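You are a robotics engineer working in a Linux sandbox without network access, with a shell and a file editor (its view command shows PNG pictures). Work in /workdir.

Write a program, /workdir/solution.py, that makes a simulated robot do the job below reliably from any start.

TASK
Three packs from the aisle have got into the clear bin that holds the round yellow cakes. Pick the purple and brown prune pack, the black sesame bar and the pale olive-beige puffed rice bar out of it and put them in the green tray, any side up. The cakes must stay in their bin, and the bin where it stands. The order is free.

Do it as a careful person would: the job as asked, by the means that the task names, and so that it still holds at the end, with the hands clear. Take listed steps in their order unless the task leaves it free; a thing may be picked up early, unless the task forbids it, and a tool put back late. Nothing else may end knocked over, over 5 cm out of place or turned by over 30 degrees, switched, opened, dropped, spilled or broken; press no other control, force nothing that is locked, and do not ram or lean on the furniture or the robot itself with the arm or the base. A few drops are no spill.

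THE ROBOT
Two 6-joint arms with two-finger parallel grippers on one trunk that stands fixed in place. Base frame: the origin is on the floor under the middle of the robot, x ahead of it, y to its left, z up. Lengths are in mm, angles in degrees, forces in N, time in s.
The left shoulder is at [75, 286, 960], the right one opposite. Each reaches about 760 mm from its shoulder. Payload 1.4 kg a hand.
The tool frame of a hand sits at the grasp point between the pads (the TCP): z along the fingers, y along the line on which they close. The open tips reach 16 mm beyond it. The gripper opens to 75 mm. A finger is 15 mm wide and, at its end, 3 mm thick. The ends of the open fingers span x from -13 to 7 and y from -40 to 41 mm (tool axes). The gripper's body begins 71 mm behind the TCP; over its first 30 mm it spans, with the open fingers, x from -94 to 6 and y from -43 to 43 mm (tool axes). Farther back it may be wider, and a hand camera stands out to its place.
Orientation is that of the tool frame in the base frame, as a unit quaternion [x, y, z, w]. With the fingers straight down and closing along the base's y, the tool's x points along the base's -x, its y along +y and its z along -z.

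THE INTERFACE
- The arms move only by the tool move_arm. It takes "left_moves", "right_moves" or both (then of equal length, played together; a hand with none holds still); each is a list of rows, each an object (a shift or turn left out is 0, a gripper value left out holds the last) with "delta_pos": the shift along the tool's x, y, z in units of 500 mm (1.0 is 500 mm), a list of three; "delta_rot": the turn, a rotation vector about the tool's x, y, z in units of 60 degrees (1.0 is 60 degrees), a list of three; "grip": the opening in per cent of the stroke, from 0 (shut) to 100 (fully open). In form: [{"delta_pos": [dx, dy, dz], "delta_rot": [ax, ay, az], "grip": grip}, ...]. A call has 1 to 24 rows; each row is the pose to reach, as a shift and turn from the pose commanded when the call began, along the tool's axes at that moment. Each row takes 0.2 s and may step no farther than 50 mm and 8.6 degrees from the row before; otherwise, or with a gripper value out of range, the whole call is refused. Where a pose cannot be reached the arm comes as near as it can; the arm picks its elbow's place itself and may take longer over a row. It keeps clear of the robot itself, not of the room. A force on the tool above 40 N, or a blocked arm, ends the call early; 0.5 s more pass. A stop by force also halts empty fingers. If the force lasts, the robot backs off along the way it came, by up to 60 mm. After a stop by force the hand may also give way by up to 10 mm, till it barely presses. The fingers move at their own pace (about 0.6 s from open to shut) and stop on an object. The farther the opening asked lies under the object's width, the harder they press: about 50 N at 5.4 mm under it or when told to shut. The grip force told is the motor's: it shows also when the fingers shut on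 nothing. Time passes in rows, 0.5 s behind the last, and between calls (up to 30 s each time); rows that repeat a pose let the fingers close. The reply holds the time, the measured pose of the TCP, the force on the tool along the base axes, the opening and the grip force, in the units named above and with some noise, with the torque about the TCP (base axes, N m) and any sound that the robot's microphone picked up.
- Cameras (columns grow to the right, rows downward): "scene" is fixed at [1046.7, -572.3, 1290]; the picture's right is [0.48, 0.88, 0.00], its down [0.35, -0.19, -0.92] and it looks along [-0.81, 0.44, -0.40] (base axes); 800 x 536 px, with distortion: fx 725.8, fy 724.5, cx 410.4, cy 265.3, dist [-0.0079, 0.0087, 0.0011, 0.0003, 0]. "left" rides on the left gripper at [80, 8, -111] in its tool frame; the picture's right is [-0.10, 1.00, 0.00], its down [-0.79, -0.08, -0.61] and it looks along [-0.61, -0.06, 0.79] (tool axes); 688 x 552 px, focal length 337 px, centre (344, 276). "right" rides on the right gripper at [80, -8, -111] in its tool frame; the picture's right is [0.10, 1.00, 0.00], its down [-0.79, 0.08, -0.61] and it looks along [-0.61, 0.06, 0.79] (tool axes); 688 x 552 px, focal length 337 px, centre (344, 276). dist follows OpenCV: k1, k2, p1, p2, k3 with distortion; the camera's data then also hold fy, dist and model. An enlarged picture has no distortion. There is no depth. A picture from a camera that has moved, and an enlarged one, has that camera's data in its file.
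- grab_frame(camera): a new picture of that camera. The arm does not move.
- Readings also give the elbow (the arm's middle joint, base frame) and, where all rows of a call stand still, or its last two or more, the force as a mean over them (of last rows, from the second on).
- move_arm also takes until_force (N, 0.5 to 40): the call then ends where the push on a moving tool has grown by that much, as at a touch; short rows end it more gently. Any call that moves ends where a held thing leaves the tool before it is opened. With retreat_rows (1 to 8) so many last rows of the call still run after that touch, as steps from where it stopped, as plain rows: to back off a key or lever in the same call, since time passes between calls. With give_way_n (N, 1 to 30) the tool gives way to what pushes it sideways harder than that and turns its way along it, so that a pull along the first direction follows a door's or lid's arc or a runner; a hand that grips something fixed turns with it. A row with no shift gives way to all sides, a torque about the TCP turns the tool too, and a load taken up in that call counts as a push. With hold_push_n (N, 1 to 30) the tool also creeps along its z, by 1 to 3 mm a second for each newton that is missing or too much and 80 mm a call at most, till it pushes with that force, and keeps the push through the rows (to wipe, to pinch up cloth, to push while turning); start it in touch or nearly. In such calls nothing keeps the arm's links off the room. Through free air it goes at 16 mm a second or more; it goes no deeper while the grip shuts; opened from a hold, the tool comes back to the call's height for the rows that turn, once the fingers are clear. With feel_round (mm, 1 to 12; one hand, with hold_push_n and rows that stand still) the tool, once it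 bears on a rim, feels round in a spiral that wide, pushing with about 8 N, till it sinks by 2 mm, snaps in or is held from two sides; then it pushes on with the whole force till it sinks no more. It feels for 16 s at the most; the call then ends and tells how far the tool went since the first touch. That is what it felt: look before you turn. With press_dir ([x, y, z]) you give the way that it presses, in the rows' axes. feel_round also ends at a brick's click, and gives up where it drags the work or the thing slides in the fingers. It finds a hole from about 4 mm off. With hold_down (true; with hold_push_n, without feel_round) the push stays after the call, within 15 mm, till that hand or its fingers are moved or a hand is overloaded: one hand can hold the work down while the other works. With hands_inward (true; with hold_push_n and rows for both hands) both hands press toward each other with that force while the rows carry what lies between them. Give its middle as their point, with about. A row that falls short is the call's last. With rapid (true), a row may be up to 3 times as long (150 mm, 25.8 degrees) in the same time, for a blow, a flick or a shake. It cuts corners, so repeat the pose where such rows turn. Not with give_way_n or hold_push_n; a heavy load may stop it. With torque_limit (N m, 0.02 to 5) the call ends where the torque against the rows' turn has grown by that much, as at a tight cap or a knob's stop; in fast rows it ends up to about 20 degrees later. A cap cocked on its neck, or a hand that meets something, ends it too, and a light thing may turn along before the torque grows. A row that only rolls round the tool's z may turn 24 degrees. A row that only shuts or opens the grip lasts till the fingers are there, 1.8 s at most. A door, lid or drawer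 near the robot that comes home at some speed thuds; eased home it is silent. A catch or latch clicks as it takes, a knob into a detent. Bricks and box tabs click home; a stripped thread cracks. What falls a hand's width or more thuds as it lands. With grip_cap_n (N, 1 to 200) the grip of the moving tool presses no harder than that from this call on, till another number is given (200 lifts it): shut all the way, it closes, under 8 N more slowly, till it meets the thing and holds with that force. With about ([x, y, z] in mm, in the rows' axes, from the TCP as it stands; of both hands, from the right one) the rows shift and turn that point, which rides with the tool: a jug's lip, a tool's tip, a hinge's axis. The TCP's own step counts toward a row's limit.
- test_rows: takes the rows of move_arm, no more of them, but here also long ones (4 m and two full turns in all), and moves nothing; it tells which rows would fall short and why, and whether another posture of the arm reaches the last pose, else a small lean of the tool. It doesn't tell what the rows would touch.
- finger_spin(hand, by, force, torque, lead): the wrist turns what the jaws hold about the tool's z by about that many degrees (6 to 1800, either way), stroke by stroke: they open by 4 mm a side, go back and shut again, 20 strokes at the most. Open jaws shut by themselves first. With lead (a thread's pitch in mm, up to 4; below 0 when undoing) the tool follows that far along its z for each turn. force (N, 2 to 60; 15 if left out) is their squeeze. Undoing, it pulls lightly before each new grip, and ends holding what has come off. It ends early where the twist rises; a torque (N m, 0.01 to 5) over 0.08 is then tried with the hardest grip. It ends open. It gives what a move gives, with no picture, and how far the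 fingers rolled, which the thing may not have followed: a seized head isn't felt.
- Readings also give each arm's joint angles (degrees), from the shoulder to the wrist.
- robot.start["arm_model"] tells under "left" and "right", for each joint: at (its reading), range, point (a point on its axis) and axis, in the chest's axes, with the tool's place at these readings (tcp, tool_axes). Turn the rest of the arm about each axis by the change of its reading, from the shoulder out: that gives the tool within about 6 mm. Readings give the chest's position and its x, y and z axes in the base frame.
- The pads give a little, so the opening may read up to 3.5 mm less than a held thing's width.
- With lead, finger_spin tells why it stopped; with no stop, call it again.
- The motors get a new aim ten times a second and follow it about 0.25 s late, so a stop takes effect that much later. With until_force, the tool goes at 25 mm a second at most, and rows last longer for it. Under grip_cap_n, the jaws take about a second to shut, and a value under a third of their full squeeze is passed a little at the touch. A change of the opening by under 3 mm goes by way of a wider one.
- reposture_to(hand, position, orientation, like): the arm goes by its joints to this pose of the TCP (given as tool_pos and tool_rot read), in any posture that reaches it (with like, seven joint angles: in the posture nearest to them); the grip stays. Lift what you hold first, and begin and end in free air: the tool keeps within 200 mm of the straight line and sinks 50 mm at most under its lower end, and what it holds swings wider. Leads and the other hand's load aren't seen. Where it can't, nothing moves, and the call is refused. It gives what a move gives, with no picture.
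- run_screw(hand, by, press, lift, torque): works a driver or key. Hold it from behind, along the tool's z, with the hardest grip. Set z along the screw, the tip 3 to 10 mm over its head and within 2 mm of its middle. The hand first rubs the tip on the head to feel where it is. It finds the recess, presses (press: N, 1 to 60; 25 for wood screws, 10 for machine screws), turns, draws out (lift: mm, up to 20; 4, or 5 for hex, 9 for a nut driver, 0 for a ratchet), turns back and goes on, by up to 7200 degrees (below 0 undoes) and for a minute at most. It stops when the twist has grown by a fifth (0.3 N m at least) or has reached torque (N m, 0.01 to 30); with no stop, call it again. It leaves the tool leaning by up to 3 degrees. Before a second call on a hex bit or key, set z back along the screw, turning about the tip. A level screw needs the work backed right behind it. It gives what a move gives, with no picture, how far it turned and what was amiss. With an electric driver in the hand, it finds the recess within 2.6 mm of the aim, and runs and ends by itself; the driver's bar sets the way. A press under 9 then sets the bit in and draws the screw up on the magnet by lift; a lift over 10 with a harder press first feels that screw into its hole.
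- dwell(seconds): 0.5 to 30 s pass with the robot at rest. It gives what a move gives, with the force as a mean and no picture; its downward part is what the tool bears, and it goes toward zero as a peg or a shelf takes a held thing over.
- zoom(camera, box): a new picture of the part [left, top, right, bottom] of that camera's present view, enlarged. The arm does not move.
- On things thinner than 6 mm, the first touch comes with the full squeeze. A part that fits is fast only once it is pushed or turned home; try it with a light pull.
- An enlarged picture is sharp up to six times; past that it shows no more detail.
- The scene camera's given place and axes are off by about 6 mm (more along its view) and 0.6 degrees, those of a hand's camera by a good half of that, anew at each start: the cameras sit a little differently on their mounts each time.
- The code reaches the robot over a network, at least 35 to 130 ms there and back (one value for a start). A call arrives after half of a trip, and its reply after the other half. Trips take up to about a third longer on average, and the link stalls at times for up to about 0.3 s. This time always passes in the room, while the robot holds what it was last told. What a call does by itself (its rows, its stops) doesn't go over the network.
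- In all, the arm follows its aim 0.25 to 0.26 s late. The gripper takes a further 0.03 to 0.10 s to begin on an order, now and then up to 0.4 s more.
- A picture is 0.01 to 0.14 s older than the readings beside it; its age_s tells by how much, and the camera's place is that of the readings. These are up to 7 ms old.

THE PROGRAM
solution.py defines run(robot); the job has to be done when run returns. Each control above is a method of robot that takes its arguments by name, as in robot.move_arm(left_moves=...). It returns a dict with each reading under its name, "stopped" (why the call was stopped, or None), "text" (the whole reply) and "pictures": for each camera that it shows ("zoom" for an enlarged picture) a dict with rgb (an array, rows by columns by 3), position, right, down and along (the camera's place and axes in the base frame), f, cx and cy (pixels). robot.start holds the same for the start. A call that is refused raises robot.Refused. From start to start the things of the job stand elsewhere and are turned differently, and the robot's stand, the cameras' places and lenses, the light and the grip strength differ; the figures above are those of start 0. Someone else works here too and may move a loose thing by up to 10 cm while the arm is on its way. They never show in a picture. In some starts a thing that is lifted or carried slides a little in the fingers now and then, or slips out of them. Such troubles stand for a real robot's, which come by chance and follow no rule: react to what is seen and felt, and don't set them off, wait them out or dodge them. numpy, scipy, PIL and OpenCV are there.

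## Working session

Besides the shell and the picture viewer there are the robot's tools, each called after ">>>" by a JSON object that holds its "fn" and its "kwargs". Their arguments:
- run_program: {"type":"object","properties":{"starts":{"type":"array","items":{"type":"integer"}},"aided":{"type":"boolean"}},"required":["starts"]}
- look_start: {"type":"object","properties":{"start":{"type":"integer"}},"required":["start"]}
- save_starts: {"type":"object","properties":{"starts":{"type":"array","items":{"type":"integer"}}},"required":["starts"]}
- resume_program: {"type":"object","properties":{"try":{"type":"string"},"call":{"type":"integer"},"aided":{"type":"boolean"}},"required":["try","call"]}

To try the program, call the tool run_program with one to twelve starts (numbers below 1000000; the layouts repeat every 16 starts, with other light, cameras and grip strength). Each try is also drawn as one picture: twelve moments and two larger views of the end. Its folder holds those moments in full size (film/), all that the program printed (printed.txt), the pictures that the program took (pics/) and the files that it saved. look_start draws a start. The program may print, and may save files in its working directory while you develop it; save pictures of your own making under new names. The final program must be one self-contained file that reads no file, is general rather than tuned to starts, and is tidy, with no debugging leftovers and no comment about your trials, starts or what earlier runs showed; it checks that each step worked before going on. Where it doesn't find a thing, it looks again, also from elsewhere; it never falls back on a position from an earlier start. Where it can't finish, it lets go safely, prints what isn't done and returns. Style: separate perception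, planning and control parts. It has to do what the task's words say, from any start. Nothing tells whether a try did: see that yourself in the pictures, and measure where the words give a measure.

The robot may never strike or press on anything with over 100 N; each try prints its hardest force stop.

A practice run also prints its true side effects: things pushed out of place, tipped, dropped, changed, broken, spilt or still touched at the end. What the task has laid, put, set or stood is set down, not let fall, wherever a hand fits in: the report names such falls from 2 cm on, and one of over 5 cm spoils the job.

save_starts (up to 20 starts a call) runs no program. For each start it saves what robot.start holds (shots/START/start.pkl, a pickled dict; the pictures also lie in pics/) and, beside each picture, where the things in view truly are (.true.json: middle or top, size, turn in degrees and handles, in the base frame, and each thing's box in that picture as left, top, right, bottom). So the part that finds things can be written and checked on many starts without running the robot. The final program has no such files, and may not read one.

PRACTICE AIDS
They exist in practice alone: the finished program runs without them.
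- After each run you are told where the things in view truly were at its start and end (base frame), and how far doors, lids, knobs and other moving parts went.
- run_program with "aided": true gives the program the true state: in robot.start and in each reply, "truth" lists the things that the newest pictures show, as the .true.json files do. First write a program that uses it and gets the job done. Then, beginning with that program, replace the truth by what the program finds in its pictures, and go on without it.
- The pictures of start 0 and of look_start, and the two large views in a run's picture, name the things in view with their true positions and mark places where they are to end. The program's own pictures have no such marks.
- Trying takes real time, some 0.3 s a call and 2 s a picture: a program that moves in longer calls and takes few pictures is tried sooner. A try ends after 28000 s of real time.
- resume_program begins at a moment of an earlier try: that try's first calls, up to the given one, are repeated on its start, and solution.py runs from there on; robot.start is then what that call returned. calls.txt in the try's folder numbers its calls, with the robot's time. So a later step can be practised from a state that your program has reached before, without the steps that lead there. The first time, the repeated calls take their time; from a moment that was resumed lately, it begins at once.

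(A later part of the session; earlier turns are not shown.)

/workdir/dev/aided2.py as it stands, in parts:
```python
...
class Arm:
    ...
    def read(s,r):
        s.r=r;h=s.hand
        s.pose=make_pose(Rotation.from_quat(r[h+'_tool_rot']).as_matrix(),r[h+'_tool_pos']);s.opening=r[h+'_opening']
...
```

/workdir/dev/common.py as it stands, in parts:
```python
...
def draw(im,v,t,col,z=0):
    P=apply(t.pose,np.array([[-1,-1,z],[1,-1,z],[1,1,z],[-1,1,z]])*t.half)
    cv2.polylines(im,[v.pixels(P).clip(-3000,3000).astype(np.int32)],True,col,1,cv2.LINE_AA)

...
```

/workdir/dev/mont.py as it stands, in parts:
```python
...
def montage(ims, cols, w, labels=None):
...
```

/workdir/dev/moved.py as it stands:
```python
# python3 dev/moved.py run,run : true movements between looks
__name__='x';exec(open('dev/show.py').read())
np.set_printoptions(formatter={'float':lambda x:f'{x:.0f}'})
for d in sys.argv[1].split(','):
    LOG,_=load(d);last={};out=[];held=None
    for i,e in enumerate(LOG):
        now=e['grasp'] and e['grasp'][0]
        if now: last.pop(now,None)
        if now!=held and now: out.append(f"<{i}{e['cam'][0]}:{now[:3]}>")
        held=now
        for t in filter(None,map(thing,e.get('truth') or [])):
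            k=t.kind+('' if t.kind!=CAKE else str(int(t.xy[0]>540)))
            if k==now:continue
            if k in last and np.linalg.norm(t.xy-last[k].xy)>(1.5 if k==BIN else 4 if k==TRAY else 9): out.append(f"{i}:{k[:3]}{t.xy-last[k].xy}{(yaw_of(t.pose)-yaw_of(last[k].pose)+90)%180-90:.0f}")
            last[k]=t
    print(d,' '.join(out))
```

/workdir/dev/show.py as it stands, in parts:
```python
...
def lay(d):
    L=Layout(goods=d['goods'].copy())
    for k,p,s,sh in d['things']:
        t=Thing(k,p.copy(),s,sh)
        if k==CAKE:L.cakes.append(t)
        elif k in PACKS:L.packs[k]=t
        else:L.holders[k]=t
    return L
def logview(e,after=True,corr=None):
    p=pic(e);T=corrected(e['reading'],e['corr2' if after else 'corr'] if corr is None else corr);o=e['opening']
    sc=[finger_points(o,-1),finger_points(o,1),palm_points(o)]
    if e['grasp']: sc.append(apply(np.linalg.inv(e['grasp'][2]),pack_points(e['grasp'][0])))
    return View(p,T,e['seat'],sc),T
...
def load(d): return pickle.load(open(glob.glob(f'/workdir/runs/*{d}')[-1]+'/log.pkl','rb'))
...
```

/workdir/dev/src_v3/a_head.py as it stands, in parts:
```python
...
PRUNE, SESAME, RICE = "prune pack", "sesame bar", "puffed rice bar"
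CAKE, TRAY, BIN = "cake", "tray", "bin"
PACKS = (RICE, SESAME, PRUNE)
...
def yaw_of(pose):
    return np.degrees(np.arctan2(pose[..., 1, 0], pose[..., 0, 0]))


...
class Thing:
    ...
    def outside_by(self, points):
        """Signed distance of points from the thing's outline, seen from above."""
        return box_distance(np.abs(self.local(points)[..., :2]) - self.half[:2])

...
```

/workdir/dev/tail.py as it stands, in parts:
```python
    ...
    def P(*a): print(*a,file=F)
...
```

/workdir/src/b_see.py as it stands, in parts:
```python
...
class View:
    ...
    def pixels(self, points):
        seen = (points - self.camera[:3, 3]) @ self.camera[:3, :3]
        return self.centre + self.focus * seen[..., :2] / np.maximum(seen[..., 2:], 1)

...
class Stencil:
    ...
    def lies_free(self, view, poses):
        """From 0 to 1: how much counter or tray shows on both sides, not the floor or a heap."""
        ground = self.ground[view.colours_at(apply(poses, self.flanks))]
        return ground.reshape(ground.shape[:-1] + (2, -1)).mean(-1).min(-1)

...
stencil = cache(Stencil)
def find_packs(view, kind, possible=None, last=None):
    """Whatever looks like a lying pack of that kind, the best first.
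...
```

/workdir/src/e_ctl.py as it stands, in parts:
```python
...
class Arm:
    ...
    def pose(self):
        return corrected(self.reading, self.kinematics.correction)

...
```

>>> {"fn": "run_program", "kwargs": {"starts": [0,1,2,3,4,5,6,7], "aided": true}}

```text
start 0: the program ran to its end; ended at 364 s after 202 calls; force stops 0; side effects: none; picture: runs/014_start0/film.png
truly, at the start (base frame, mm): prune pack middle [565.0, -210.0, 815.0], turned -90.0 degrees; returns tray middle [456.0, 112.0, 815.0], turned 76.0 degrees; sesame bar middle [569.0, -106.0, 814.0], turned -90.0 degrees; puffed rice bar middle [465.0, -115.0, 818.0], turned -90.0 degrees; egg cake pack middle [460.0, -220.0, 819.0], turned 0.0 degrees; egg yolk cake bin middle [549.0, -160.0, 862.0], turned -90.0 degrees
truly, at the end (base frame, mm): prune pack middle [454.0, 175.0, 816.0]; returns tray middle [458.0, 114.0, 815.0], turned 76.0 degrees; sesame bar middle [429.0, 54.0, 815.0]; puffed rice bar middle [440.0, 116.0, 816.0]; egg cake pack middle [460.0, -220.0, 819.0], turned 0.0 degrees; egg yolk cake bin middle [549.0, -160.0, 862.0], turned -90.0 degrees; matcha wafer pack middle [685.0, 381.0, 830.0], turned -89.0 degrees; matcha wafer pack middle [706.0, 374.0, 869.0], turned -96.0 degrees; bayberry sachet middle [690.0, -462.0, 849.0], turned 173.0 degrees; bayberry sachet middle [716.0, -351.0, 880.0], turned 61.0 degrees; matcha wafer pack middle [690.0, 275.0, 831.0], turned -89.0 degrees
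truly, parts that move: top left bench drawer slides from 0 (shut) to 400 (open) mm: 0 at the start, 0 to 0 on the way, 0 at the end
CASE {'drops': [('puffed rice bar', 'lift', 900)]} True
INJECTED drop ('puffed rice bar', 'lift', 900) [467.2, -134.5, 915.0]
Setback: the held thing left the tool
t=364 calls=202 looks=34

start 1: the program ran to its end; ended at 418 s after 214 calls; force stops 0; side effects: none; picture: runs/014_start1/film.png
truly, at the start (base frame, mm): prune pack middle [515.0, -210.0, 815.0], turned -90.0 degrees; returns tray middle [401.0, 153.0, 815.0], turned 0.0 degrees; sesame bar middle [519.0, -106.0, 814.0], turned -90.0 degrees; puffed rice bar middle [415.0, -115.0, 818.0], turned -90.0 degrees; egg cake pack middle [410.0, -220.0, 819.0], turned 0.0 degrees; egg yolk cake bin middle [499.0, -160.0, 862.0], turned -90.0 degrees; ginger biscuit pack middle [656.0, 139.0, 878.0], turned -88.0 degrees; ginger biscuit pack middle [639.0, 34.0, 834.0], turned -91.0 degrees; ginger biscuit pack middle [641.0, 140.0, 833.0], turned -91.0 degrees; bayberry sachet middle [640.0, -462.0, 849.0], turned 173.0 degrees
truly, at the end (base frame, mm): prune pack middle [437.0, 198.0, 815.0]; returns tray middle [402.0, 153.0, 815.0], turned 0.0 degrees; sesame bar middle [349.0, 130.0, 815.0]; puffed rice bar middle [431.0, 120.0, 816.0]; egg cake pack middle [410.0, -220.0, 819.0], turned 0.0 degrees; egg yolk cake bin middle [499.0, -160.0, 862.0], turned -90.0 degrees; matcha wafer pack middle [635.0, 381.0, 830.0], turned -89.0 degrees; matcha wafer pack middle [656.0, 374.0, 869.0], turned -96.0 degrees; bayberry sachet middle [666.0, -351.0, 880.0], turned 61.0 degrees; matcha wafer pack middle [640.0, 275.0, 831.0], turned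 -89.0 degrees; bayberry sachet middle [663.0, -366.0, 846.0], turned -149.0 degrees; bayberry sachet middle [689.0, -334.0, 897.0], turned -92.0 degrees; matcha wafer pack middle [671.0, 381.0, 831.0], turned -89.0 degrees; bayberry sachet middle [669.0, -348.0, 813.0], turned 68.0 degrees; matcha wafer pack middle [674.0, 274.0, 831.0], turned -89.0 degrees; bayberry sachet middle [701.0, -349.0, 858.0], turned 82.0 degrees
truly, parts that move: top middle bench drawer slides from 0 (shut) to 400 (open) mm: 0 at the start, 0 to 0 on the way, 0 at the end
CASE {'drops': [('sesame bar', 'carry', 110)]} True
INJECTED drop ('sesame bar', 'carry', 110) [453.4, -46.0, 1001.8]
Setback: the held thing left the tool
Setback: the sesame bar is not between the fingers
t=418 calls=214 looks=41

start 2: the program ran to its end; ended at 563 s after 328 calls; force stops 0; side effects: tray was pushed out of place; tray was dropped, not set down; prune was dropped, not set down; prune pack was let fall 22 cm into its place; picture: runs/014_start2/film.png
truly, at the start (base frame, mm): prune pack middle [565.0, -210.0, 815.0], turned -90.0 degrees; returns tray middle [485.0, 160.0, 815.0], turned -94.0 degrees; sesame bar middle [569.0, -106.0, 814.0], turned -90.0 degrees; puffed rice bar middle [465.0, -115.0, 818.0], turned -90.0 degrees; egg cake pack middle [460.0, -220.0, 819.0], turned 0.0 degrees; egg yolk cake bin middle [549.0, -160.0, 862.0], turned -90.0 degrees
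truly, at the end (base frame, mm): prune pack middle [456.0, 215.0, 815.0]; returns tray middle [474.0, 255.0, 815.0], turned -80.0 degrees; sesame bar middle [541.0, 222.0, 815.0]; puffed rice bar middle [488.0, 319.0, 817.0]; egg cake pack middle [460.0, -220.0, 819.0], turned 0.0 degrees; egg yolk cake bin middle [549.0, -160.0, 862.0], turned -90.0 degrees; bayberry sachet middle [690.0, -462.0, 849.0], turned 173.0 degrees; matcha wafer pack middle [685.0, 381.0, 830.0], turned -89.0 degrees; matcha wafer pack middle [706.0, 374.0, 869.0], turned -96.0 degrees; bayberry sachet middle [716.0, -351.0, 880.0], turned 61.0 degrees
truly, parts that move: top left bench drawer slides from 0 (shut) to 400 (open) mm: 0 at the start, 0 to 0 on the way, 0 at the end
CASE {'drops': [('prune pack', 'carry', 165)]} True
INJECTED drop ('prune pack', 'carry', 165) [481.8, 29.9, 1002.0]
Setback: the held thing left the tool
Setback: the left hand felt no floor
Setback: the left hand has lost the prune pack
Setback: the sesame bar is not where it was
t=563 calls=328 looks=63

start 3: the program ran to its end; ended at 845 s after 559 calls; force stops 0; side effects: tray tipped; tray was pushed out of place; rice was dropped, not set down; puffed rice bar was let fall 23 cm into its place; picture: runs/014_start3/film.png
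truly, at the start (base frame, mm): prune pack middle [515.0, -160.0, 815.0], turned -90.0 degrees; returns tray middle [424.0, 196.0, 815.0], turned -70.0 degrees; sesame bar middle [519.0, -56.0, 814.0], turned -90.0 degrees; puffed rice bar middle [415.0, -65.0, 818.0], turned -90.0 degrees; egg cake pack middle [410.0, -170.0, 819.0], turned 0.0 degrees; egg yolk cake bin middle [499.0, -110.0, 862.0], turned -90.0 degrees; egg cake pack middle [610.0, -80.0, 819.0], turned -90.0 degrees; ginger biscuit pack middle [639.0, 84.0, 834.0], turned -91.0 degrees; ginger biscuit pack middle [656.0, 189.0, 878.0], turned -88.0 degrees; bayberry sachet middle [666.0, -301.0, 880.0], turned 61.0 degrees; ginger biscuit pack middle [641.0, 190.0, 833.0], turned -91.0 degrees; bayberry sachet middle [689.0, -284.0, 897.0], turned -92.0 degrees; bayberry sachet middle [663.0, -316.0, 846.0], turned -149.0 degrees
truly, at the end (base frame, mm): prune pack middle [471.0, 132.0, 831.0]; returns tray middle [430.0, 68.0, 878.0], turned -87.0 degrees; sesame bar middle [385.0, 137.0, 831.0]; puffed rice bar middle [497.0, -115.0, 819.0]; egg cake pack middle [408.0, -188.0, 818.0]; egg yolk cake bin middle [496.0, -121.0, 862.0], turned -87.0 degrees; bayberry sachet middle [640.0, -412.0, 849.0], turned 173.0 degrees; matcha wafer pack middle [635.0, 431.0, 830.0], turned -89.0 degrees; matcha wafer pack middle [640.0, 325.0, 831.0], turned -89.0 degrees; matcha wafer pack middle [656.0, 424.0, 869.0], turned -96.0 degrees; bayberry sachet middle [666.0, -301.0, 880.0], turned 61.0 degrees; bayberry sachet middle [653.0, -417.0, 825.0], turned -91.0 degrees; bayberry sachet middle [663.0, -316.0, 846.0], turned -149.0 degrees; bayberry sachet middle [689.0, -284.0, 897.0], turned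 -92.0 degrees; bayberry sachet middle [702.0, -405.0, 888.0], turned 150.0 degrees; top middle bench drawer middle [536.0, -420.0, 657.0], slid to 0.0 (shut 0.0, open 400.0)
truly, parts that move: top left bench drawer slides from 0 (shut) to 400 (open) mm: 0 at the start, 0 to 0 on the way, 0 at the end; top middle bench drawer slides from 0 (shut) to 400 (open) mm: 0 at the start, 0 to 0 on the way, 0 at the end
CASE {'drops': [('puffed rice bar', 'carry', 140)], 'tray': {'sesame bar': (50, -60)}} True
Setback: the puffed rice bar is not between the fingers
INJECTED drop ('puffed rice bar', 'carry', 140) [392.0, 33.4, 1006.3]
Setback: the held thing left the tool
INJECTED tray belief (50, -60)
Setback: the left hand fell short of its goal
Setback: the left hand fell short of its goal
Setback: the left hand fell short of its goal
Setback: the right hand cannot tell where it is
Setback: the right hand cannot tell where it is
Setback: the right hand cannot tell where it is
Setback: the right hand found no steady aim
Setback: the right hand found no steady aim
Setback: the right hand found no steady aim
Setback: the right hand found no steady aim
Setback: the right hand felt no floor
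Setback: the right hand felt no floor
Setback: the right hand felt no floor
Setback: the right hand felt no floor
Setback: the puffed rice bar is not where it was
Setback: the left hand cannot tell where it is
Setback: the left hand cannot tell where it is
Setback: the left hand cannot tell where it is
Setback: the left hand cannot tell where it is
Setback: the left hand cannot tell where it is
Setback: the left hand cannot tell where it is
Setback: the right hand cannot tell where it is
Setback: the left hand cannot tell where it is
Setback: the right hand cannot tell where it is
Setback: the left hand cannot tell where it is
Setback: the left hand cannot tell where it is
Not done: the puffed rice bar has not been seen lying in the tray.
Not done: the sesame bar has not been seen lying in the tray.
t=845 calls=559 looks=155

start 4: the program ran to its end; ended at 428 s after 238 calls; force stops 0; side effects: none; picture: runs/014_start4/film.png
truly, at the start (base frame, mm): prune pack middle [515.0, -210.0, 815.0], turned -90.0 degrees; returns tray middle [429.0, 147.0, 815.0], turned -150.0 degrees; sesame bar middle [519.0, -106.0, 814.0], turned -90.0 degrees; puffed rice bar middle [415.0, -115.0, 818.0], turned -90.0 degrees; egg cake pack middle [410.0, -220.0, 819.0], turned 0.0 degrees; egg yolk cake bin middle [499.0, -160.0, 862.0], turned -90.0 degrees; egg cake pack middle [610.0, -130.0, 819.0], turned -90.0 degrees; bayberry sachet middle [666.0, -351.0, 880.0], turned 61.0 degrees; bayberry sachet middle [689.0, -334.0, 897.0], turned -92.0 degrees; bayberry sachet middle [663.0, -366.0, 846.0], turned -149.0 degrees; ginger biscuit pack middle [639.0, 34.0, 834.0], turned -91.0 degrees; ginger biscuit pack middle [656.0, 139.0, 878.0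], turned -88.0 degrees; ginger biscuit pack middle [641.0, 140.0, 833.0], turned -91.0 degrees; bayberry sachet middle [669.0, -348.0, 813.0], turned 68.0 degrees; bayberry sachet middle [640.0, -462.0, 849.0], turned 173.0 degrees; bayberry sachet middle [701.0, -349.0, 858.0], turned 82.0 degrees
truly, at the end (base frame, mm): prune pack middle [362.0, 142.0, 814.0]; returns tray middle [427.0, 148.0, 815.0], turned -149.0 degrees; sesame bar middle [425.0, 152.0, 815.0]; puffed rice bar middle [480.0, 179.0, 818.0]; egg cake pack middle [410.0, -220.0, 819.0], turned 0.0 degrees; egg yolk cake bin middle [499.0, -160.0, 862.0], turned -90.0 degrees; matcha wafer pack middle [635.0, 381.0, 830.0], turned -89.0 degrees; matcha wafer pack middle [656.0, 374.0, 869.0], turned -96.0 degrees; bayberry sachet middle [640.0, -462.0, 849.0], turned 173.0 degrees; bayberry sachet middle [666.0, -351.0, 880.0], turned 61.0 degrees; matcha wafer pack middle [640.0, 275.0, 831.0], turned -89.0 degrees; bayberry sachet middle [663.0, -366.0, 846.0], turned -149.0 degrees; bayberry sachet middle [689.0, -334.0, 897.0], turned -92.0 degrees; bayberry sachet middle [653.0, -467.0, 825.0], turned -91.0 degrees; matcha wafer pack middle [671.0, 381.0, 831.0], turned -89.0 degrees; bayberry sachet middle [669.0, -348.0, 813.0], turned 68.0 degrees
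CASE {'drops': [('prune pack', 'lift', 980)], 'tray': {'puffed rice bar': (-30, 85)}} True
INJECTED tray belief (-30, 85)
INJECTED drop ('prune pack', 'lift', 980) [510.5, -190.3, 972.8]
Setback: the held thing left the tool
t=428 calls=238 looks=43

start 5: the program ran to its end; ended at 474 s after 223 calls; force stops 0; side effects: sesame on the floor; picture: runs/014_start5/film.png
truly, at the start (base frame, mm): prune pack middle [515.0, -160.0, 815.0], turned -90.0 degrees; returns tray middle [437.0, 153.0, 815.0], turned -165.0 degrees; sesame bar middle [519.0, -56.0, 814.0], turned -90.0 degrees; puffed rice bar middle [415.0, -65.0, 818.0], turned -90.0 degrees; egg yolk cake bin middle [499.0, -110.0, 862.0], turned -90.0 degrees; ginger biscuit pack middle [656.0, 189.0, 878.0], turned -88.0 degrees; egg cake pack middle [410.0, -170.0, 819.0], turned 0.0 degrees; ginger biscuit pack middle [639.0, 84.0, 834.0], turned -91.0 degrees; ginger biscuit pack middle [641.0, 190.0, 833.0], turned -91.0 degrees; bayberry sachet middle [640.0, -412.0, 849.0], turned 173.0 degrees; matcha wafer pack middle [640.0, 325.0, 831.0], turned -89.0 degrees; egg cake pack middle [610.0, -80.0, 819.0], turned -90.0 degrees; ginger biscuit pack middle [685.0, 83.0, 834.0], turned -91.0 degrees; ginger biscuit pack middle [704.0, 82.0, 880.0], turned -91.0 degrees; top left bench drawer middle [536.0, 200.0, 657.0], slid to 0.0 (shut 0.0, open 400.0); bayberry sachet middle [653.0, -417.0, 825.0], turned -91.0 degrees
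truly, at the end (base frame, mm): prune pack middle [429.0, 129.0, 816.0]; returns tray middle [437.0, 153.0, 815.0], turned -165.0 degrees; sesame bar middle [332.0, -12.0, 9.0]; puffed rice bar middle [485.0, 201.0, 818.0]; egg cake pack middle [410.0, -170.0, 819.0], turned 0.0 degrees; egg yolk cake bin middle [499.0, -110.0, 862.0], turned -90.0 degrees; bayberry sachet middle [640.0, -412.0, 849.0], turned 173.0 degrees; matcha wafer pack middle [635.0, 431.0, 830.0], turned -89.0 degrees; matcha wafer pack middle [656.0, 424.0, 869.0], turned -96.0 degrees; matcha wafer pack middle [640.0, 325.0, 831.0], turned -89.0 degrees; bayberry sachet middle [666.0, -301.0, 880.0], turned 61.0 degrees; bayberry sachet middle [653.0, -417.0, 825.0], turned -91.0 degrees; bayberry sachet middle [663.0, -316.0, 846.0], turned -149.0 degrees; bayberry sachet middle [689.0, -284.0, 897.0], turned -92.0 degrees; matcha wafer pack middle [671.0, 431.0, 831.0], turned -89.0 degrees; matcha wafer pack middle [674.0, 324.0, 831.0], turned -89.0 degrees
truly, parts that move: top left bench drawer slides from 0 (shut) to 400 (open) mm: 0 at the start, 0 to 0 on the way, 0 at the end; top middle bench drawer slides from 0 (shut) to 400 (open) mm: 0 at the start, 0 to 0 on the way, 0 at the end
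CASE {'drops': [('sesame bar', 'carry', 205)], 'tray': {'prune pack': (-60, -30)}} True
INJECTED drop ('sesame bar', 'carry', 205) [392.9, 95.3, 1000.0]
Setback: the held thing left the tool
Setback: the sesame bar is not where it was
Setback: the sesame bar is not where it was
INJECTED tray belief (-60, -30)
Not done: the sesame bar has not been seen lying in the tray.
t=474 calls=223 looks=44

start 6: the program ran to its end; ended at 772 s after 391 calls; force stops 0; side effects: none; picture: runs/014_start6/film.png
truly, at the start (base frame, mm): prune pack middle [565.0, -160.0, 815.0], turned -90.0 degrees; returns tray middle [517.0, 148.0, 815.0], turned 103.0 degrees; sesame bar middle [569.0, -56.0, 814.0], turned -90.0 degrees; puffed rice bar middle [465.0, -65.0, 818.0], turned -90.0 degrees; egg cake pack middle [460.0, -170.0, 819.0], turned 0.0 degrees; egg yolk cake bin middle [549.0, -110.0, 862.0], turned -90.0 degrees
truly, at the end (base frame, mm): prune pack middle [509.0, 96.0, 814.0]; returns tray middle [513.0, 138.0, 815.0], turned 103.0 degrees; sesame bar middle [467.0, 201.0, 815.0]; puffed rice bar middle [512.0, 129.0, 825.0]; egg cake pack middle [457.0, -160.0, 819.0], turned -4.0 degrees; egg yolk cake bin middle [549.0, -101.0, 862.0], turned -92.0 degrees; bayberry sachet middle [690.0, -412.0, 849.0], turned 173.0 degrees; matcha wafer pack middle [685.0, 431.0, 830.0], turned -89.0 degrees; matcha wafer pack middle [706.0, 424.0, 869.0], turned -96.0 degrees; matcha wafer pack middle [690.0, 325.0, 831.0], turned -89.0 degrees; bayberry sachet middle [703.0, -417.0, 825.0], turned -91.0 degrees; bayberry sachet middle [716.0, -301.0, 880.0], turned 61.0 degrees
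truly, parts that move: top left bench drawer slides from 0 (shut) to 400 (open) mm: 0 at the start, 0 to 0 on the way, 0 at the end
CASE {'drops': [('puffed rice bar', 'carry', 85), ('prune pack', 'carry', 60)]} True
Setback: the left hand has no room at the puffed rice bar
INJECTED drop ('puffed rice bar', 'carry', 85) [471.4, -19.5, 991.4]
Setback: the held thing left the tool
Setback: the right hand has no room at the puffed rice bar
Setback: the right hand has no room at the puffed rice bar
INJECTED drop ('prune pack', 'carry', 60) [518.5, -32.5, 998.4]
Setback: the held thing left the tool
Setback: the prune pack is not where it was
Setback: the right hand met something on its way down
Not done: the prune pack has not been seen lying in the tray.
t=772 calls=391 looks=82

start 7: the program ran to its end; ended at 377 s after 204 calls; force stops 0; side effects: prune was dropped, not set down; prune pack was let fall 17 cm into its place; picture: runs/014_start7/film.png
truly, at the start (base frame, mm): prune pack middle [565.0, -210.0, 815.0], turned -90.0 degrees; returns tray middle [499.0, 125.0, 815.0], turned 126.0 degrees; sesame bar middle [569.0, -106.0, 814.0], turned -90.0 degrees; puffed rice bar middle [465.0, -115.0, 818.0], turned -90.0 degrees; egg cake pack middle [460.0, -220.0, 819.0], turned 0.0 degrees; egg yolk cake bin middle [549.0, -160.0, 862.0], turned -90.0 degrees; matcha wafer pack middle [690.0, 275.0, 831.0], turned -89.0 degrees; matcha wafer pack middle [685.0, 381.0, 830.0], turned -89.0 degrees; matcha wafer pack middle [706.0, 374.0, 869.0], turned -96.0 degrees; egg cake pack middle [660.0, -130.0, 819.0], turned -90.0 degrees
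truly, at the end (base frame, mm): prune pack middle [496.0, 58.0, 825.0]; returns tray middle [501.0, 126.0, 815.0], turned 126.0 degrees; sesame bar middle [502.0, 88.0, 815.0]; puffed rice bar middle [447.0, 158.0, 817.0]; egg cake pack middle [460.0, -220.0, 819.0], turned 0.0 degrees; egg yolk cake bin middle [549.0, -160.0, 862.0], turned -90.0 degrees; matcha wafer pack middle [685.0, 381.0, 830.0], turned -89.0 degrees; matcha wafer pack middle [706.0, 374.0, 869.0], turned -96.0 degrees; bayberry sachet middle [716.0, -351.0, 880.0], turned 61.0 degrees; bayberry sachet middle [713.0, -366.0, 846.0], turned -149.0 degrees
CASE {'drops': [('sesame bar', 'lift', 950), ('prune pack', 'carry', 230)]} True
INJECTED drop ('sesame bar', 'lift', 950) [567.1, -135.3, 951.3]
Setback: the held thing left the tool
INJECTED drop ('prune pack', 'carry', 230) [500.5, 51.8, 1012.1]
Setback: the held thing left the tool
t=377 calls=204 looks=37
```

```bash
cd /workdir; export OMP_NUM_THREADS=1 OPENBLAS_NUM_THREADS=1; python3 dev/moved.py 014_start0,014_start1,014_start2,014_start3,014_start4,014_start5,014_start6,014_start7 | cut -c1-900; grep -n "MOVE\|Setback\|INJ" runs/014_start2/out.txt
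```

```text
014_start0 <5r:puf> <13r:puf> <21r:ses> <28r:pru>
014_start1 <5r:puf> 14:ses[-79 -25]18 <28r:pru> <35r:ses>
014_start2 <5r:puf> <13l:puf> 16:tra[2 4]0 <20r:ses> 27:pru[-71 242]81 <34l:pru> 34:tra[12 107]-15 34:ses[0 120]-14 34:puf[24 98]-13 36:tra[11 0]0 36:ses[11 -2]1 36:puf[10 1]-0 37:tra[-9 50]1 37:ses[-8 77]4 37:puf[-11 54]8 38:tra[5 5]2 38:ses[12 51]40 38:puf[-30 30]13 39:tra[8 33]-3 39:ses[8 24]15 39:puf[0 25]22 40:tra[7 3]0 40:ses[2 15]-0 40:puf[4 9]-12 42:tra[-13 -94]3 42:ses[-22 -63]-28 42:puf[0 -125]18 <48l:ses> 48:puf[-7 -171]76 51:puf[-20 6]-15 <57l:puf> 57:pru[-23 -17]20 57:tra[-37 -9]21 57:ses[-20 13]20
014_start3 9:puf[38 129]-83 <13r:ses> <21r:pru> 25:puf[-10 -1]13 <31l:pru> <39r:puf> 39:pru[-92 -157]-82 39:tra[-44 -74]-79 39:ses[-13 -86]82 40:tra[-13 -7]-1 40:ses[-10 -4]-6 41:pru[44 26]0 41:tra[51 31]1 41:ses[49 29]5 42:pru[-30 -25]-1 42:tra[-27 -25]-1 42:ses[-30 -26]-0 43:pru[-10 -2]2 43:tra[-20 -6]1 43:ses[-15 -4]-4 44:pru[42 25]-1 44:tra[50 29]0 44:ses[47 27]5 45:pru[-29 -24]-1 45:tra[-28 -24]-1 45:ses[-29 -25]-2 46:pru[-11 -1]1 46:tra[-20 -7]1 46:ses[-16 -4]-5 47:pru[42 28]0 47:tra[50 34]0 47:ses[46 31]5 48:pru[28 88]74 48:tra[-19 5]79 48:ses[-84 70]83 49:pru[46 21]-1 49:tra[45 12]-3 49:ses[46 15]1 50:pru[5 15]-0 50:tra[8 10]1 50:ses[7 11]2 51:pru[-43 -7]-1 51:tra[-48 -7]-3 51:ses[-44 -8]-3 52:pru[-8 6]2 52:tra[2 7]1 53:pru[38 -6]-2 53:tra[36 -6]-1 53:ses[36 -5]-1 54:pru[-21 2]-0 54:tra[-22 2]1 54:ses[-20 1]1 55:pru[22 4]-2 55:tra[19 4]-1 55:ses[20 7]-2 56:pru[-82 -1]2 56:tra[-81
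014_start4 <5r:puf> <14l:puf> <22r:ses> <29r:pru> <37r:pru>
014_start5 <5l:puf> <12r:ses> 17:ses[-33 -34]-58 18:ses[-16 -54]36 <23r:pru>
014_start6 <5r:ses> <14l:ses> 24:puf[31 -14]-43 28:puf[-44 4]6 40:pru[-22 74]5 <44r:pru> 47:tra[-4 -8]0 56:puf[1 13]-2 56:bin[0 9]-2 56:cak[-3 12]-2 <64r:puf> 67:pru[-3 -12]-14
014_start7 <10r:puf> <18l:puf> <26r:ses> 34:pru[-69 269]33
12:MOVE right puffed rice bar grasp 14 op 67 spot 0 [469 113] 0
53:MOVE left puffed rice bar grasp 3 op 75.0 spot 38 [518 208] 2
95:MOVE right sesame bar grasp 4 op 75.0 spot 26 [461 100] 1
138:MOVE right prune pack grasp 12 op 75.0 spot 18 [466 163] 0
158:INJECTED drop ('prune pack', 'carry', 165) [481.8, 29.9, 1002.0]
161:Setback: the held thing left the tool
165:MOVE left prune pack grasp 39 op 75.0 spot 18 [506 145] 0
231:Setback: the left hand felt no floor
239:Setback: the left hand has lost the prune pack
243:MOVE left sesame bar grasp 21 op 75.0 spot 0 [545 270] 0
247:Setback: the sesame bar is not where it was
248:MOVE left sesame bar grasp 24 op 61 spot 0 [469 236] 0
297:MOVE left puffed rice bar grasp 9 op 75.0 spot 0 [521 319] 0
```

View /workdir/runs/014_start2/film.png

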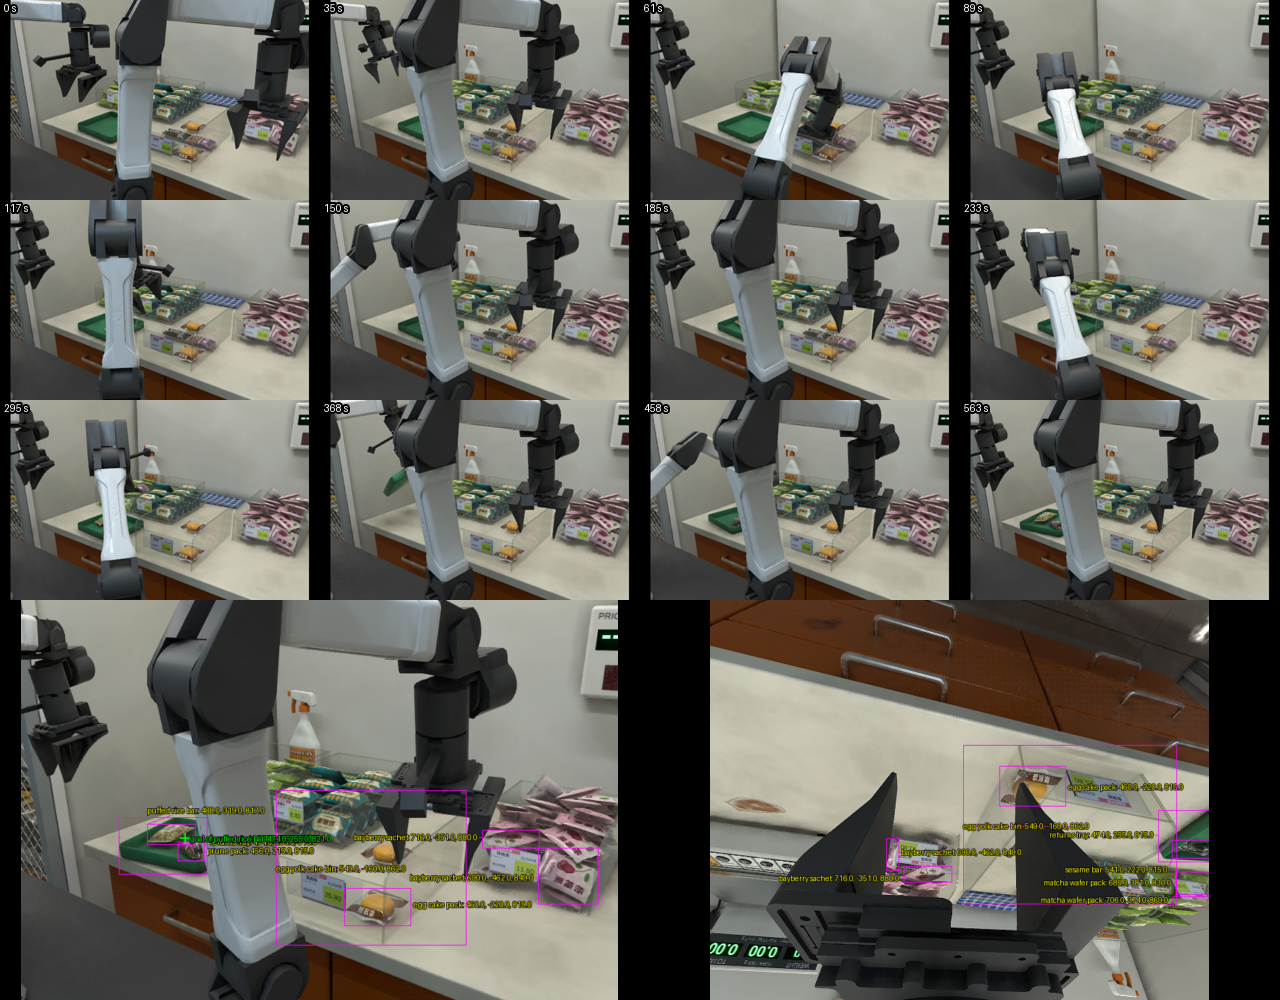

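```bash
cd /workdir; export OMP_NUM_THREADS=1 OPENBLAS_NUM_THREADS=1; grep  "MOVE\|Setback\|INJ\|LOOK" runs/014_start6/out.txt | awk '/^LOOK/{printf "%s%s ",$2,($6=="UNSIGHTED"?"u":"");next}{print "\n"$0}'; python3 dev/show.py 014_start6 24,27,28,32,36,39,47,50,53,56,63,67 4 400
```

```text
0 1 
MOVE right sesame bar grasp 9 op 75.0 spot 9 [509 111] 0
2 3 4 5 6 7 8 
MOVE left sesame bar grasp 10 op 75.0 spot 89 [479 204] 2
9 10 11 12 13 14 15 16 17 
MOVE left puffed rice bar grasp 39 op 75.0 spot 31 [565 204] 1
18 19 
Setback: the left hand has no room at the puffed rice bar
20 
MOVE right puffed rice bar grasp 14 op 75.0 spot 15 [511 133] 0
21 22 23 
INJECTED drop ('puffed rice bar', 'carry', 85) [471.4, -19.5, 991.4]

Setback: the held thing left the tool
24 
MOVE nudge right puffed rice bar 68 [-35 7 0]
25 26 27 28 
MOVE nudge right puffed rice bar 72 [36 -1 0]
29 30 31 
Setback: the right hand has no room at the puffed rice bar
32 
MOVE nudge right puffed rice bar 67 [36 -2 0]
33 34 35 
Setback: the right hand has no room at the puffed rice bar
36 
MOVE right prune pack grasp 23 op 75.0 spot 4 [506 124] 0
37 38 39 
INJECTED drop ('prune pack', 'carry', 60) [518.5, -32.5, 998.4]

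Setback: the held thing left the tool
40 
MOVE right prune pack grasp 23 op 75.0 spot 12 [508 117] 0
41 42 43 44 45 46 47 
MOVE left prune pack grasp 12 op 75.0 spot 6 [530 87] 1
48 49 50 
Setback: the prune pack is not where it was
51 
MOVE right puffed rice bar grasp 71 op 75.0 spot 1 [506 124] 0
52 53 54 55 
Setback: the right hand met something on its way down
56 57 58 
MOVE right puffed rice bar grasp 84 op 75.0 spot 2 [503 138] 0
59 60 61 62 63 64 65 66 67 68 69 70 71 72 73 74 75 76 77 78 79 80 81 
```

View /workdir/pics/m.jpg

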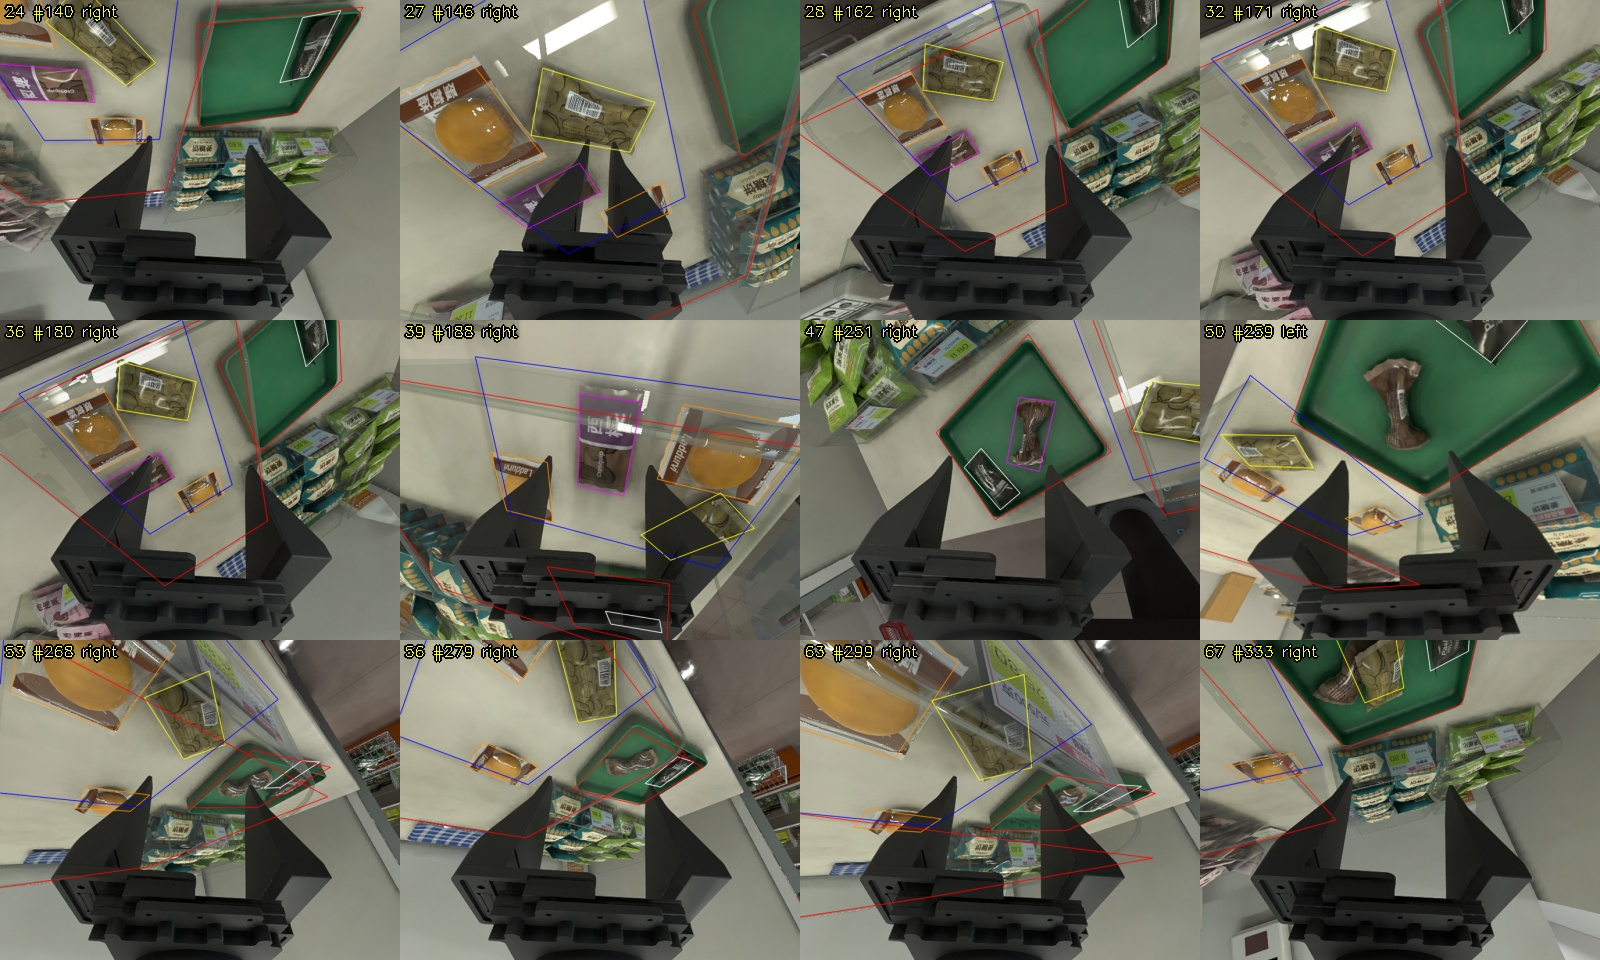

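```bash
cd /workdir; export OMP_NUM_THREADS=1 OPENBLAS_NUM_THREADS=1; cat > dev/t6.py <<'P'
__name__='x';exec(open('dev/show.py').read())
LOG,st=load('014_start6')
for i in (47,48,49,50,51,58):
    e=LOG[i];v,_=logview(e);L=lay(e['before']);last=L.packs.get(PRUNE)
    print(i,e['holder'],last and (last.xy,yaw_of(last.pose)),[(p.xy,round(yaw_of(p.pose)),round(p.score,2),round(p.shown,2)) for p in find_packs(v,PRUNE,lambda P:L.holders[TRAY].outside_by(P[:,:3,3])<0,last)])
P
python3 dev/t6.py;python3 dev/show.py 014_start6 47,49,50,51 4 400 c
```

```text
47 tray (array([505.81, 119.51]), np.float64(146.96608034889624)) [(array([517.99, 120.83]), 146, np.float64(0.18), np.float64(1.0)), (array([518.14, 121.38]), 147, np.float64(0.18), np.float64(1.0))]
48 tray (array([517.99, 120.83]), np.float64(146.1098615365163)) [(array([515.87, 121.4 ]), 149, np.float64(0.13), np.float64(0.83))]
49 tray (array([515.87, 121.4 ]), np.float64(148.7060579803693)) [(array([516.47, 122.81]), 152, np.float64(0.12), np.float64(0.76))]
50 tray (array([516.47, 122.81]), np.float64(152.39250809838956)) [(array([519.79, 117.65]), 152, np.float64(0.09), np.float64(1.0))]
51 tray None [(array([515.78, 122.28]), 148, np.float64(0.11), np.float64(0.97))]
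58 tray None [(array([521.79, 119.66]), 152, np.float64(0.11), np.float64(1.0))]
```

View /workdir/pics/m.jpg

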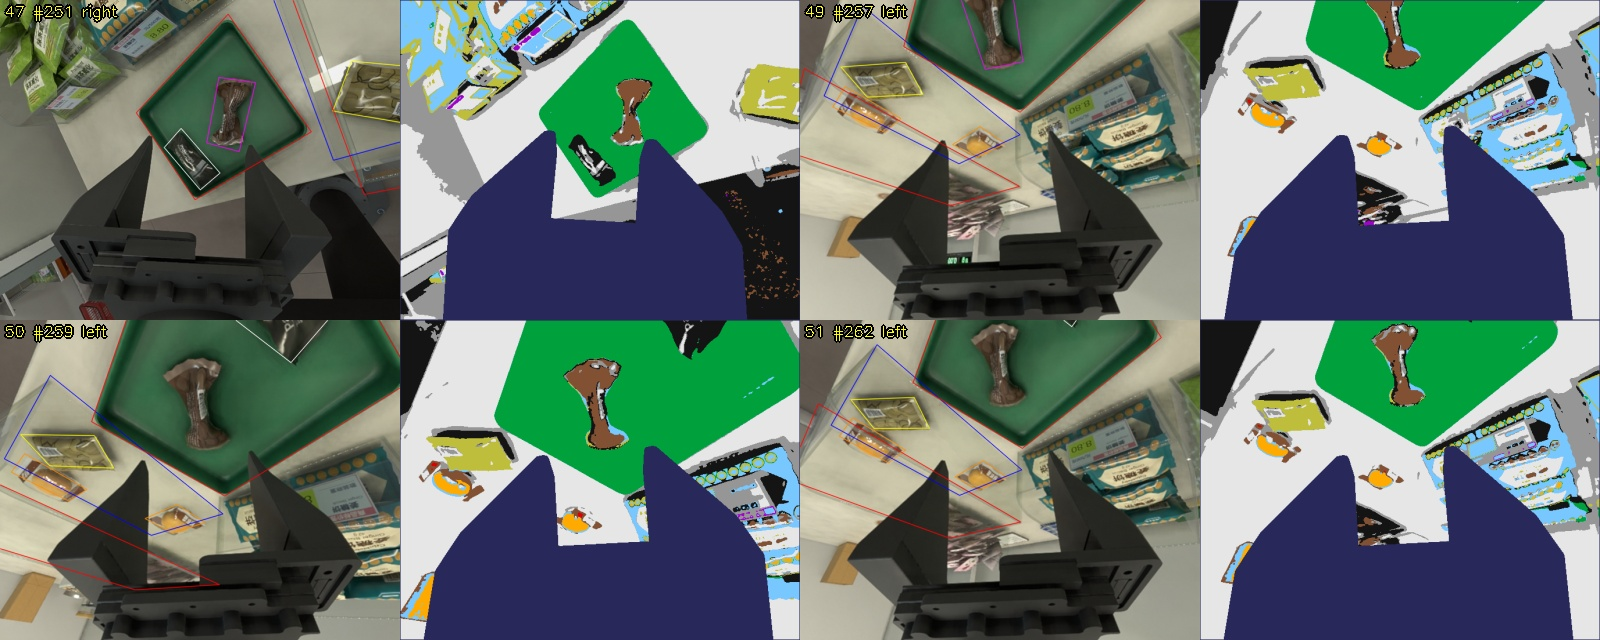

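```bash
cd /workdir; export OMP_NUM_THREADS=1 OPENBLAS_NUM_THREADS=1; sed -i 's/(body \& (x > 12), {PURPLE: 1.6, BROWN: 0.2})/(body \& (x > 12), {PURPLE: 1.6, BROWN: 0.45})/' src/b_see.py; cat > dev/t7.py <<'P'
__name__='x';exec(open('dev/show.py').read())
import os
res=defaultdict(list)
for d in sorted(glob.glob('runs/01[234]_*')):
    if d.endswith(('014_start2','014_start3')):continue
    LOG,st=load(d[5:])
    for i,e in enumerate(LOG):
        if e['pose'][2,3]<950:continue
        L=lay(e['after']);h=L.holders.get(e['holder'])
        if h is None: continue
        v,_=logview(e);T={t.kind:t for t in filter(None,map(thing,e.get('truth') or []))}
        for k in PACKS:
            if e['grasp'] and e['grasp'][0]==k:continue
            if h.kind==BIN and k!=PRUNE:continue
            for p in find_packs(v,k,lambda P:h.outside_by(P[:,:3,3])<(0 if h.kind==TRAY else -15)):
                if h.outside_by(p.pose[:3,3])>(0 if h.kind==TRAY else -15):continue
                true=k in T and np.linalg.norm(T[k].xy-p.xy)<60
                c=p.score*(1 if h.kind==TRAY else min(.5+stencil(k,10).lies_free(v,p.pose)/.6,1))
                if not true or p.shown>.75 and np.linalg.norm(T[k].xy-p.xy)<30: res[h.kind,k,bool(true)].append((round(float(c),2),d[6:],i))
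for k,v in sorted(res.items()):
    v.sort(reverse=not k[2]);print(k,len(v),v[:6])
P
time python3 dev/t7.py
```

```text
('bin', 'prune pack', False) 20 [(0.41, '12_start23', 19), (0.35, '14_start7', 23), (0.35, '14_start7', 3), (0.35, '13_start20', 20), (0.34, '12_start23', 19), (0.33, '14_start7', 22)]
('bin', 'prune pack', True) 110 [(0.15, '14_start1', 21), (0.19, '12_start19', 18), (0.25, '12_start19', 0), (0.26, '14_start1', 11), (0.27, '13_start24', 3), (0.27, '14_start1', 25)]
('tray', 'prune pack', False) 15 [(0.39, '13_start25', 25), (0.37, '13_start24', 24), (0.31, '13_start17', 29), (0.26, '14_start1', 40), (0.26, '12_start26', 36), (0.22, '13_start20', 28)]
('tray', 'prune pack', True) 62 [(0.14, '14_start6', 49), (0.14, '14_start6', 67), (0.15, '14_start6', 51), (0.15, '14_start6', 58), (0.16, '14_start6', 48), (0.22, '14_start6', 47)]
('tray', 'puffed rice bar', False) 12 [(0.33, '14_start5', 31), (0.28, '13_start20', 26), (0.27, '14_start5', 27), (0.23, '14_start5', 23), (0.22, '12_start23', 18), (0.21, '14_start5', 29)]
('tray', 'puffed rice bar', True) 214 [(0.18, '12_start30', 19), (0.21, '14_start5', 35), (0.22, '13_start31', 8), (0.22, '14_start7', 21), (0.23, '13_start21', 17), (0.23, '13_start25', 8)]
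('tray', 'sesame bar', False) 26 [(0.55, '14_start4', 5), (0.43, '14_start5', 17), (0.34, '14_start5', 17), (0.34, '14_start0', 28), (0.3, '14_start0', 33), (0.27, '14_start6', 75)]
('tray', 'sesame bar', True) 105 [(0.05, '14_start7', 34), (0.19, '13_start31', 26), (0.22, '13_start21', 35), (0.23, '12_start31', 22), (0.23, '13_start20', 28), (0.23, '13_start28', 30)]
real	0m40.407s
user	0m38.976s
sys	0m0.579s
```

```bash
cd /workdir; export OMP_NUM_THREADS=1 OPENBLAS_NUM_THREADS=1; grep -n "BROWN: 0.45" src/b_see.py; cat > dev/t8.py <<'P'
__name__='x';exec(open('dev/show.py').read())
ims=[];lab=[]
for d,i,k in [('12_start23',19,PRUNE),('14_start7',23,PRUNE),('14_start7',3,PRUNE),('13_start20',20,PRUNE),('13_start25',25,PRUNE),('13_start17',29,PRUNE),('14_start4',5,SESAME),('14_start0',28,SESAME),('14_start5',31,RICE),('14_start1',21,PRUNE),('12_start19',18,PRUNE),('14_start5',17,SESAME)]:
    e=load(d)[0][i];L=lay(e['after']);h=L.holders[e['holder']];v,_=logview(e);im=pic(e)['rgb'][...,::-1].copy()
    for p in find_packs(v,k,lambda P:h.outside_by(P[:,:3,3])<(0 if h.kind==TRAY else -15)):
        draw(im,v,p,(0,0,255));cv2.putText(im,f'{p.score:.2f}',tuple(v.pixels(p.pose[:3,3]).astype(int)),0,.8,(255,255,0),2)
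    ims.append(im);lab.append(f"{d} {i} {k[:3]} {[o['name'][:3] for o in e['truth'] if o['name'] in PACKS]}")
cv2.imwrite('pics/m.jpg',montage(ims,4,400,lab))
P
python3 dev/t8.py
```

```text
215:                    (body & (x > 12), {PURPLE: 1.6, BROWN: 0.45}),
```

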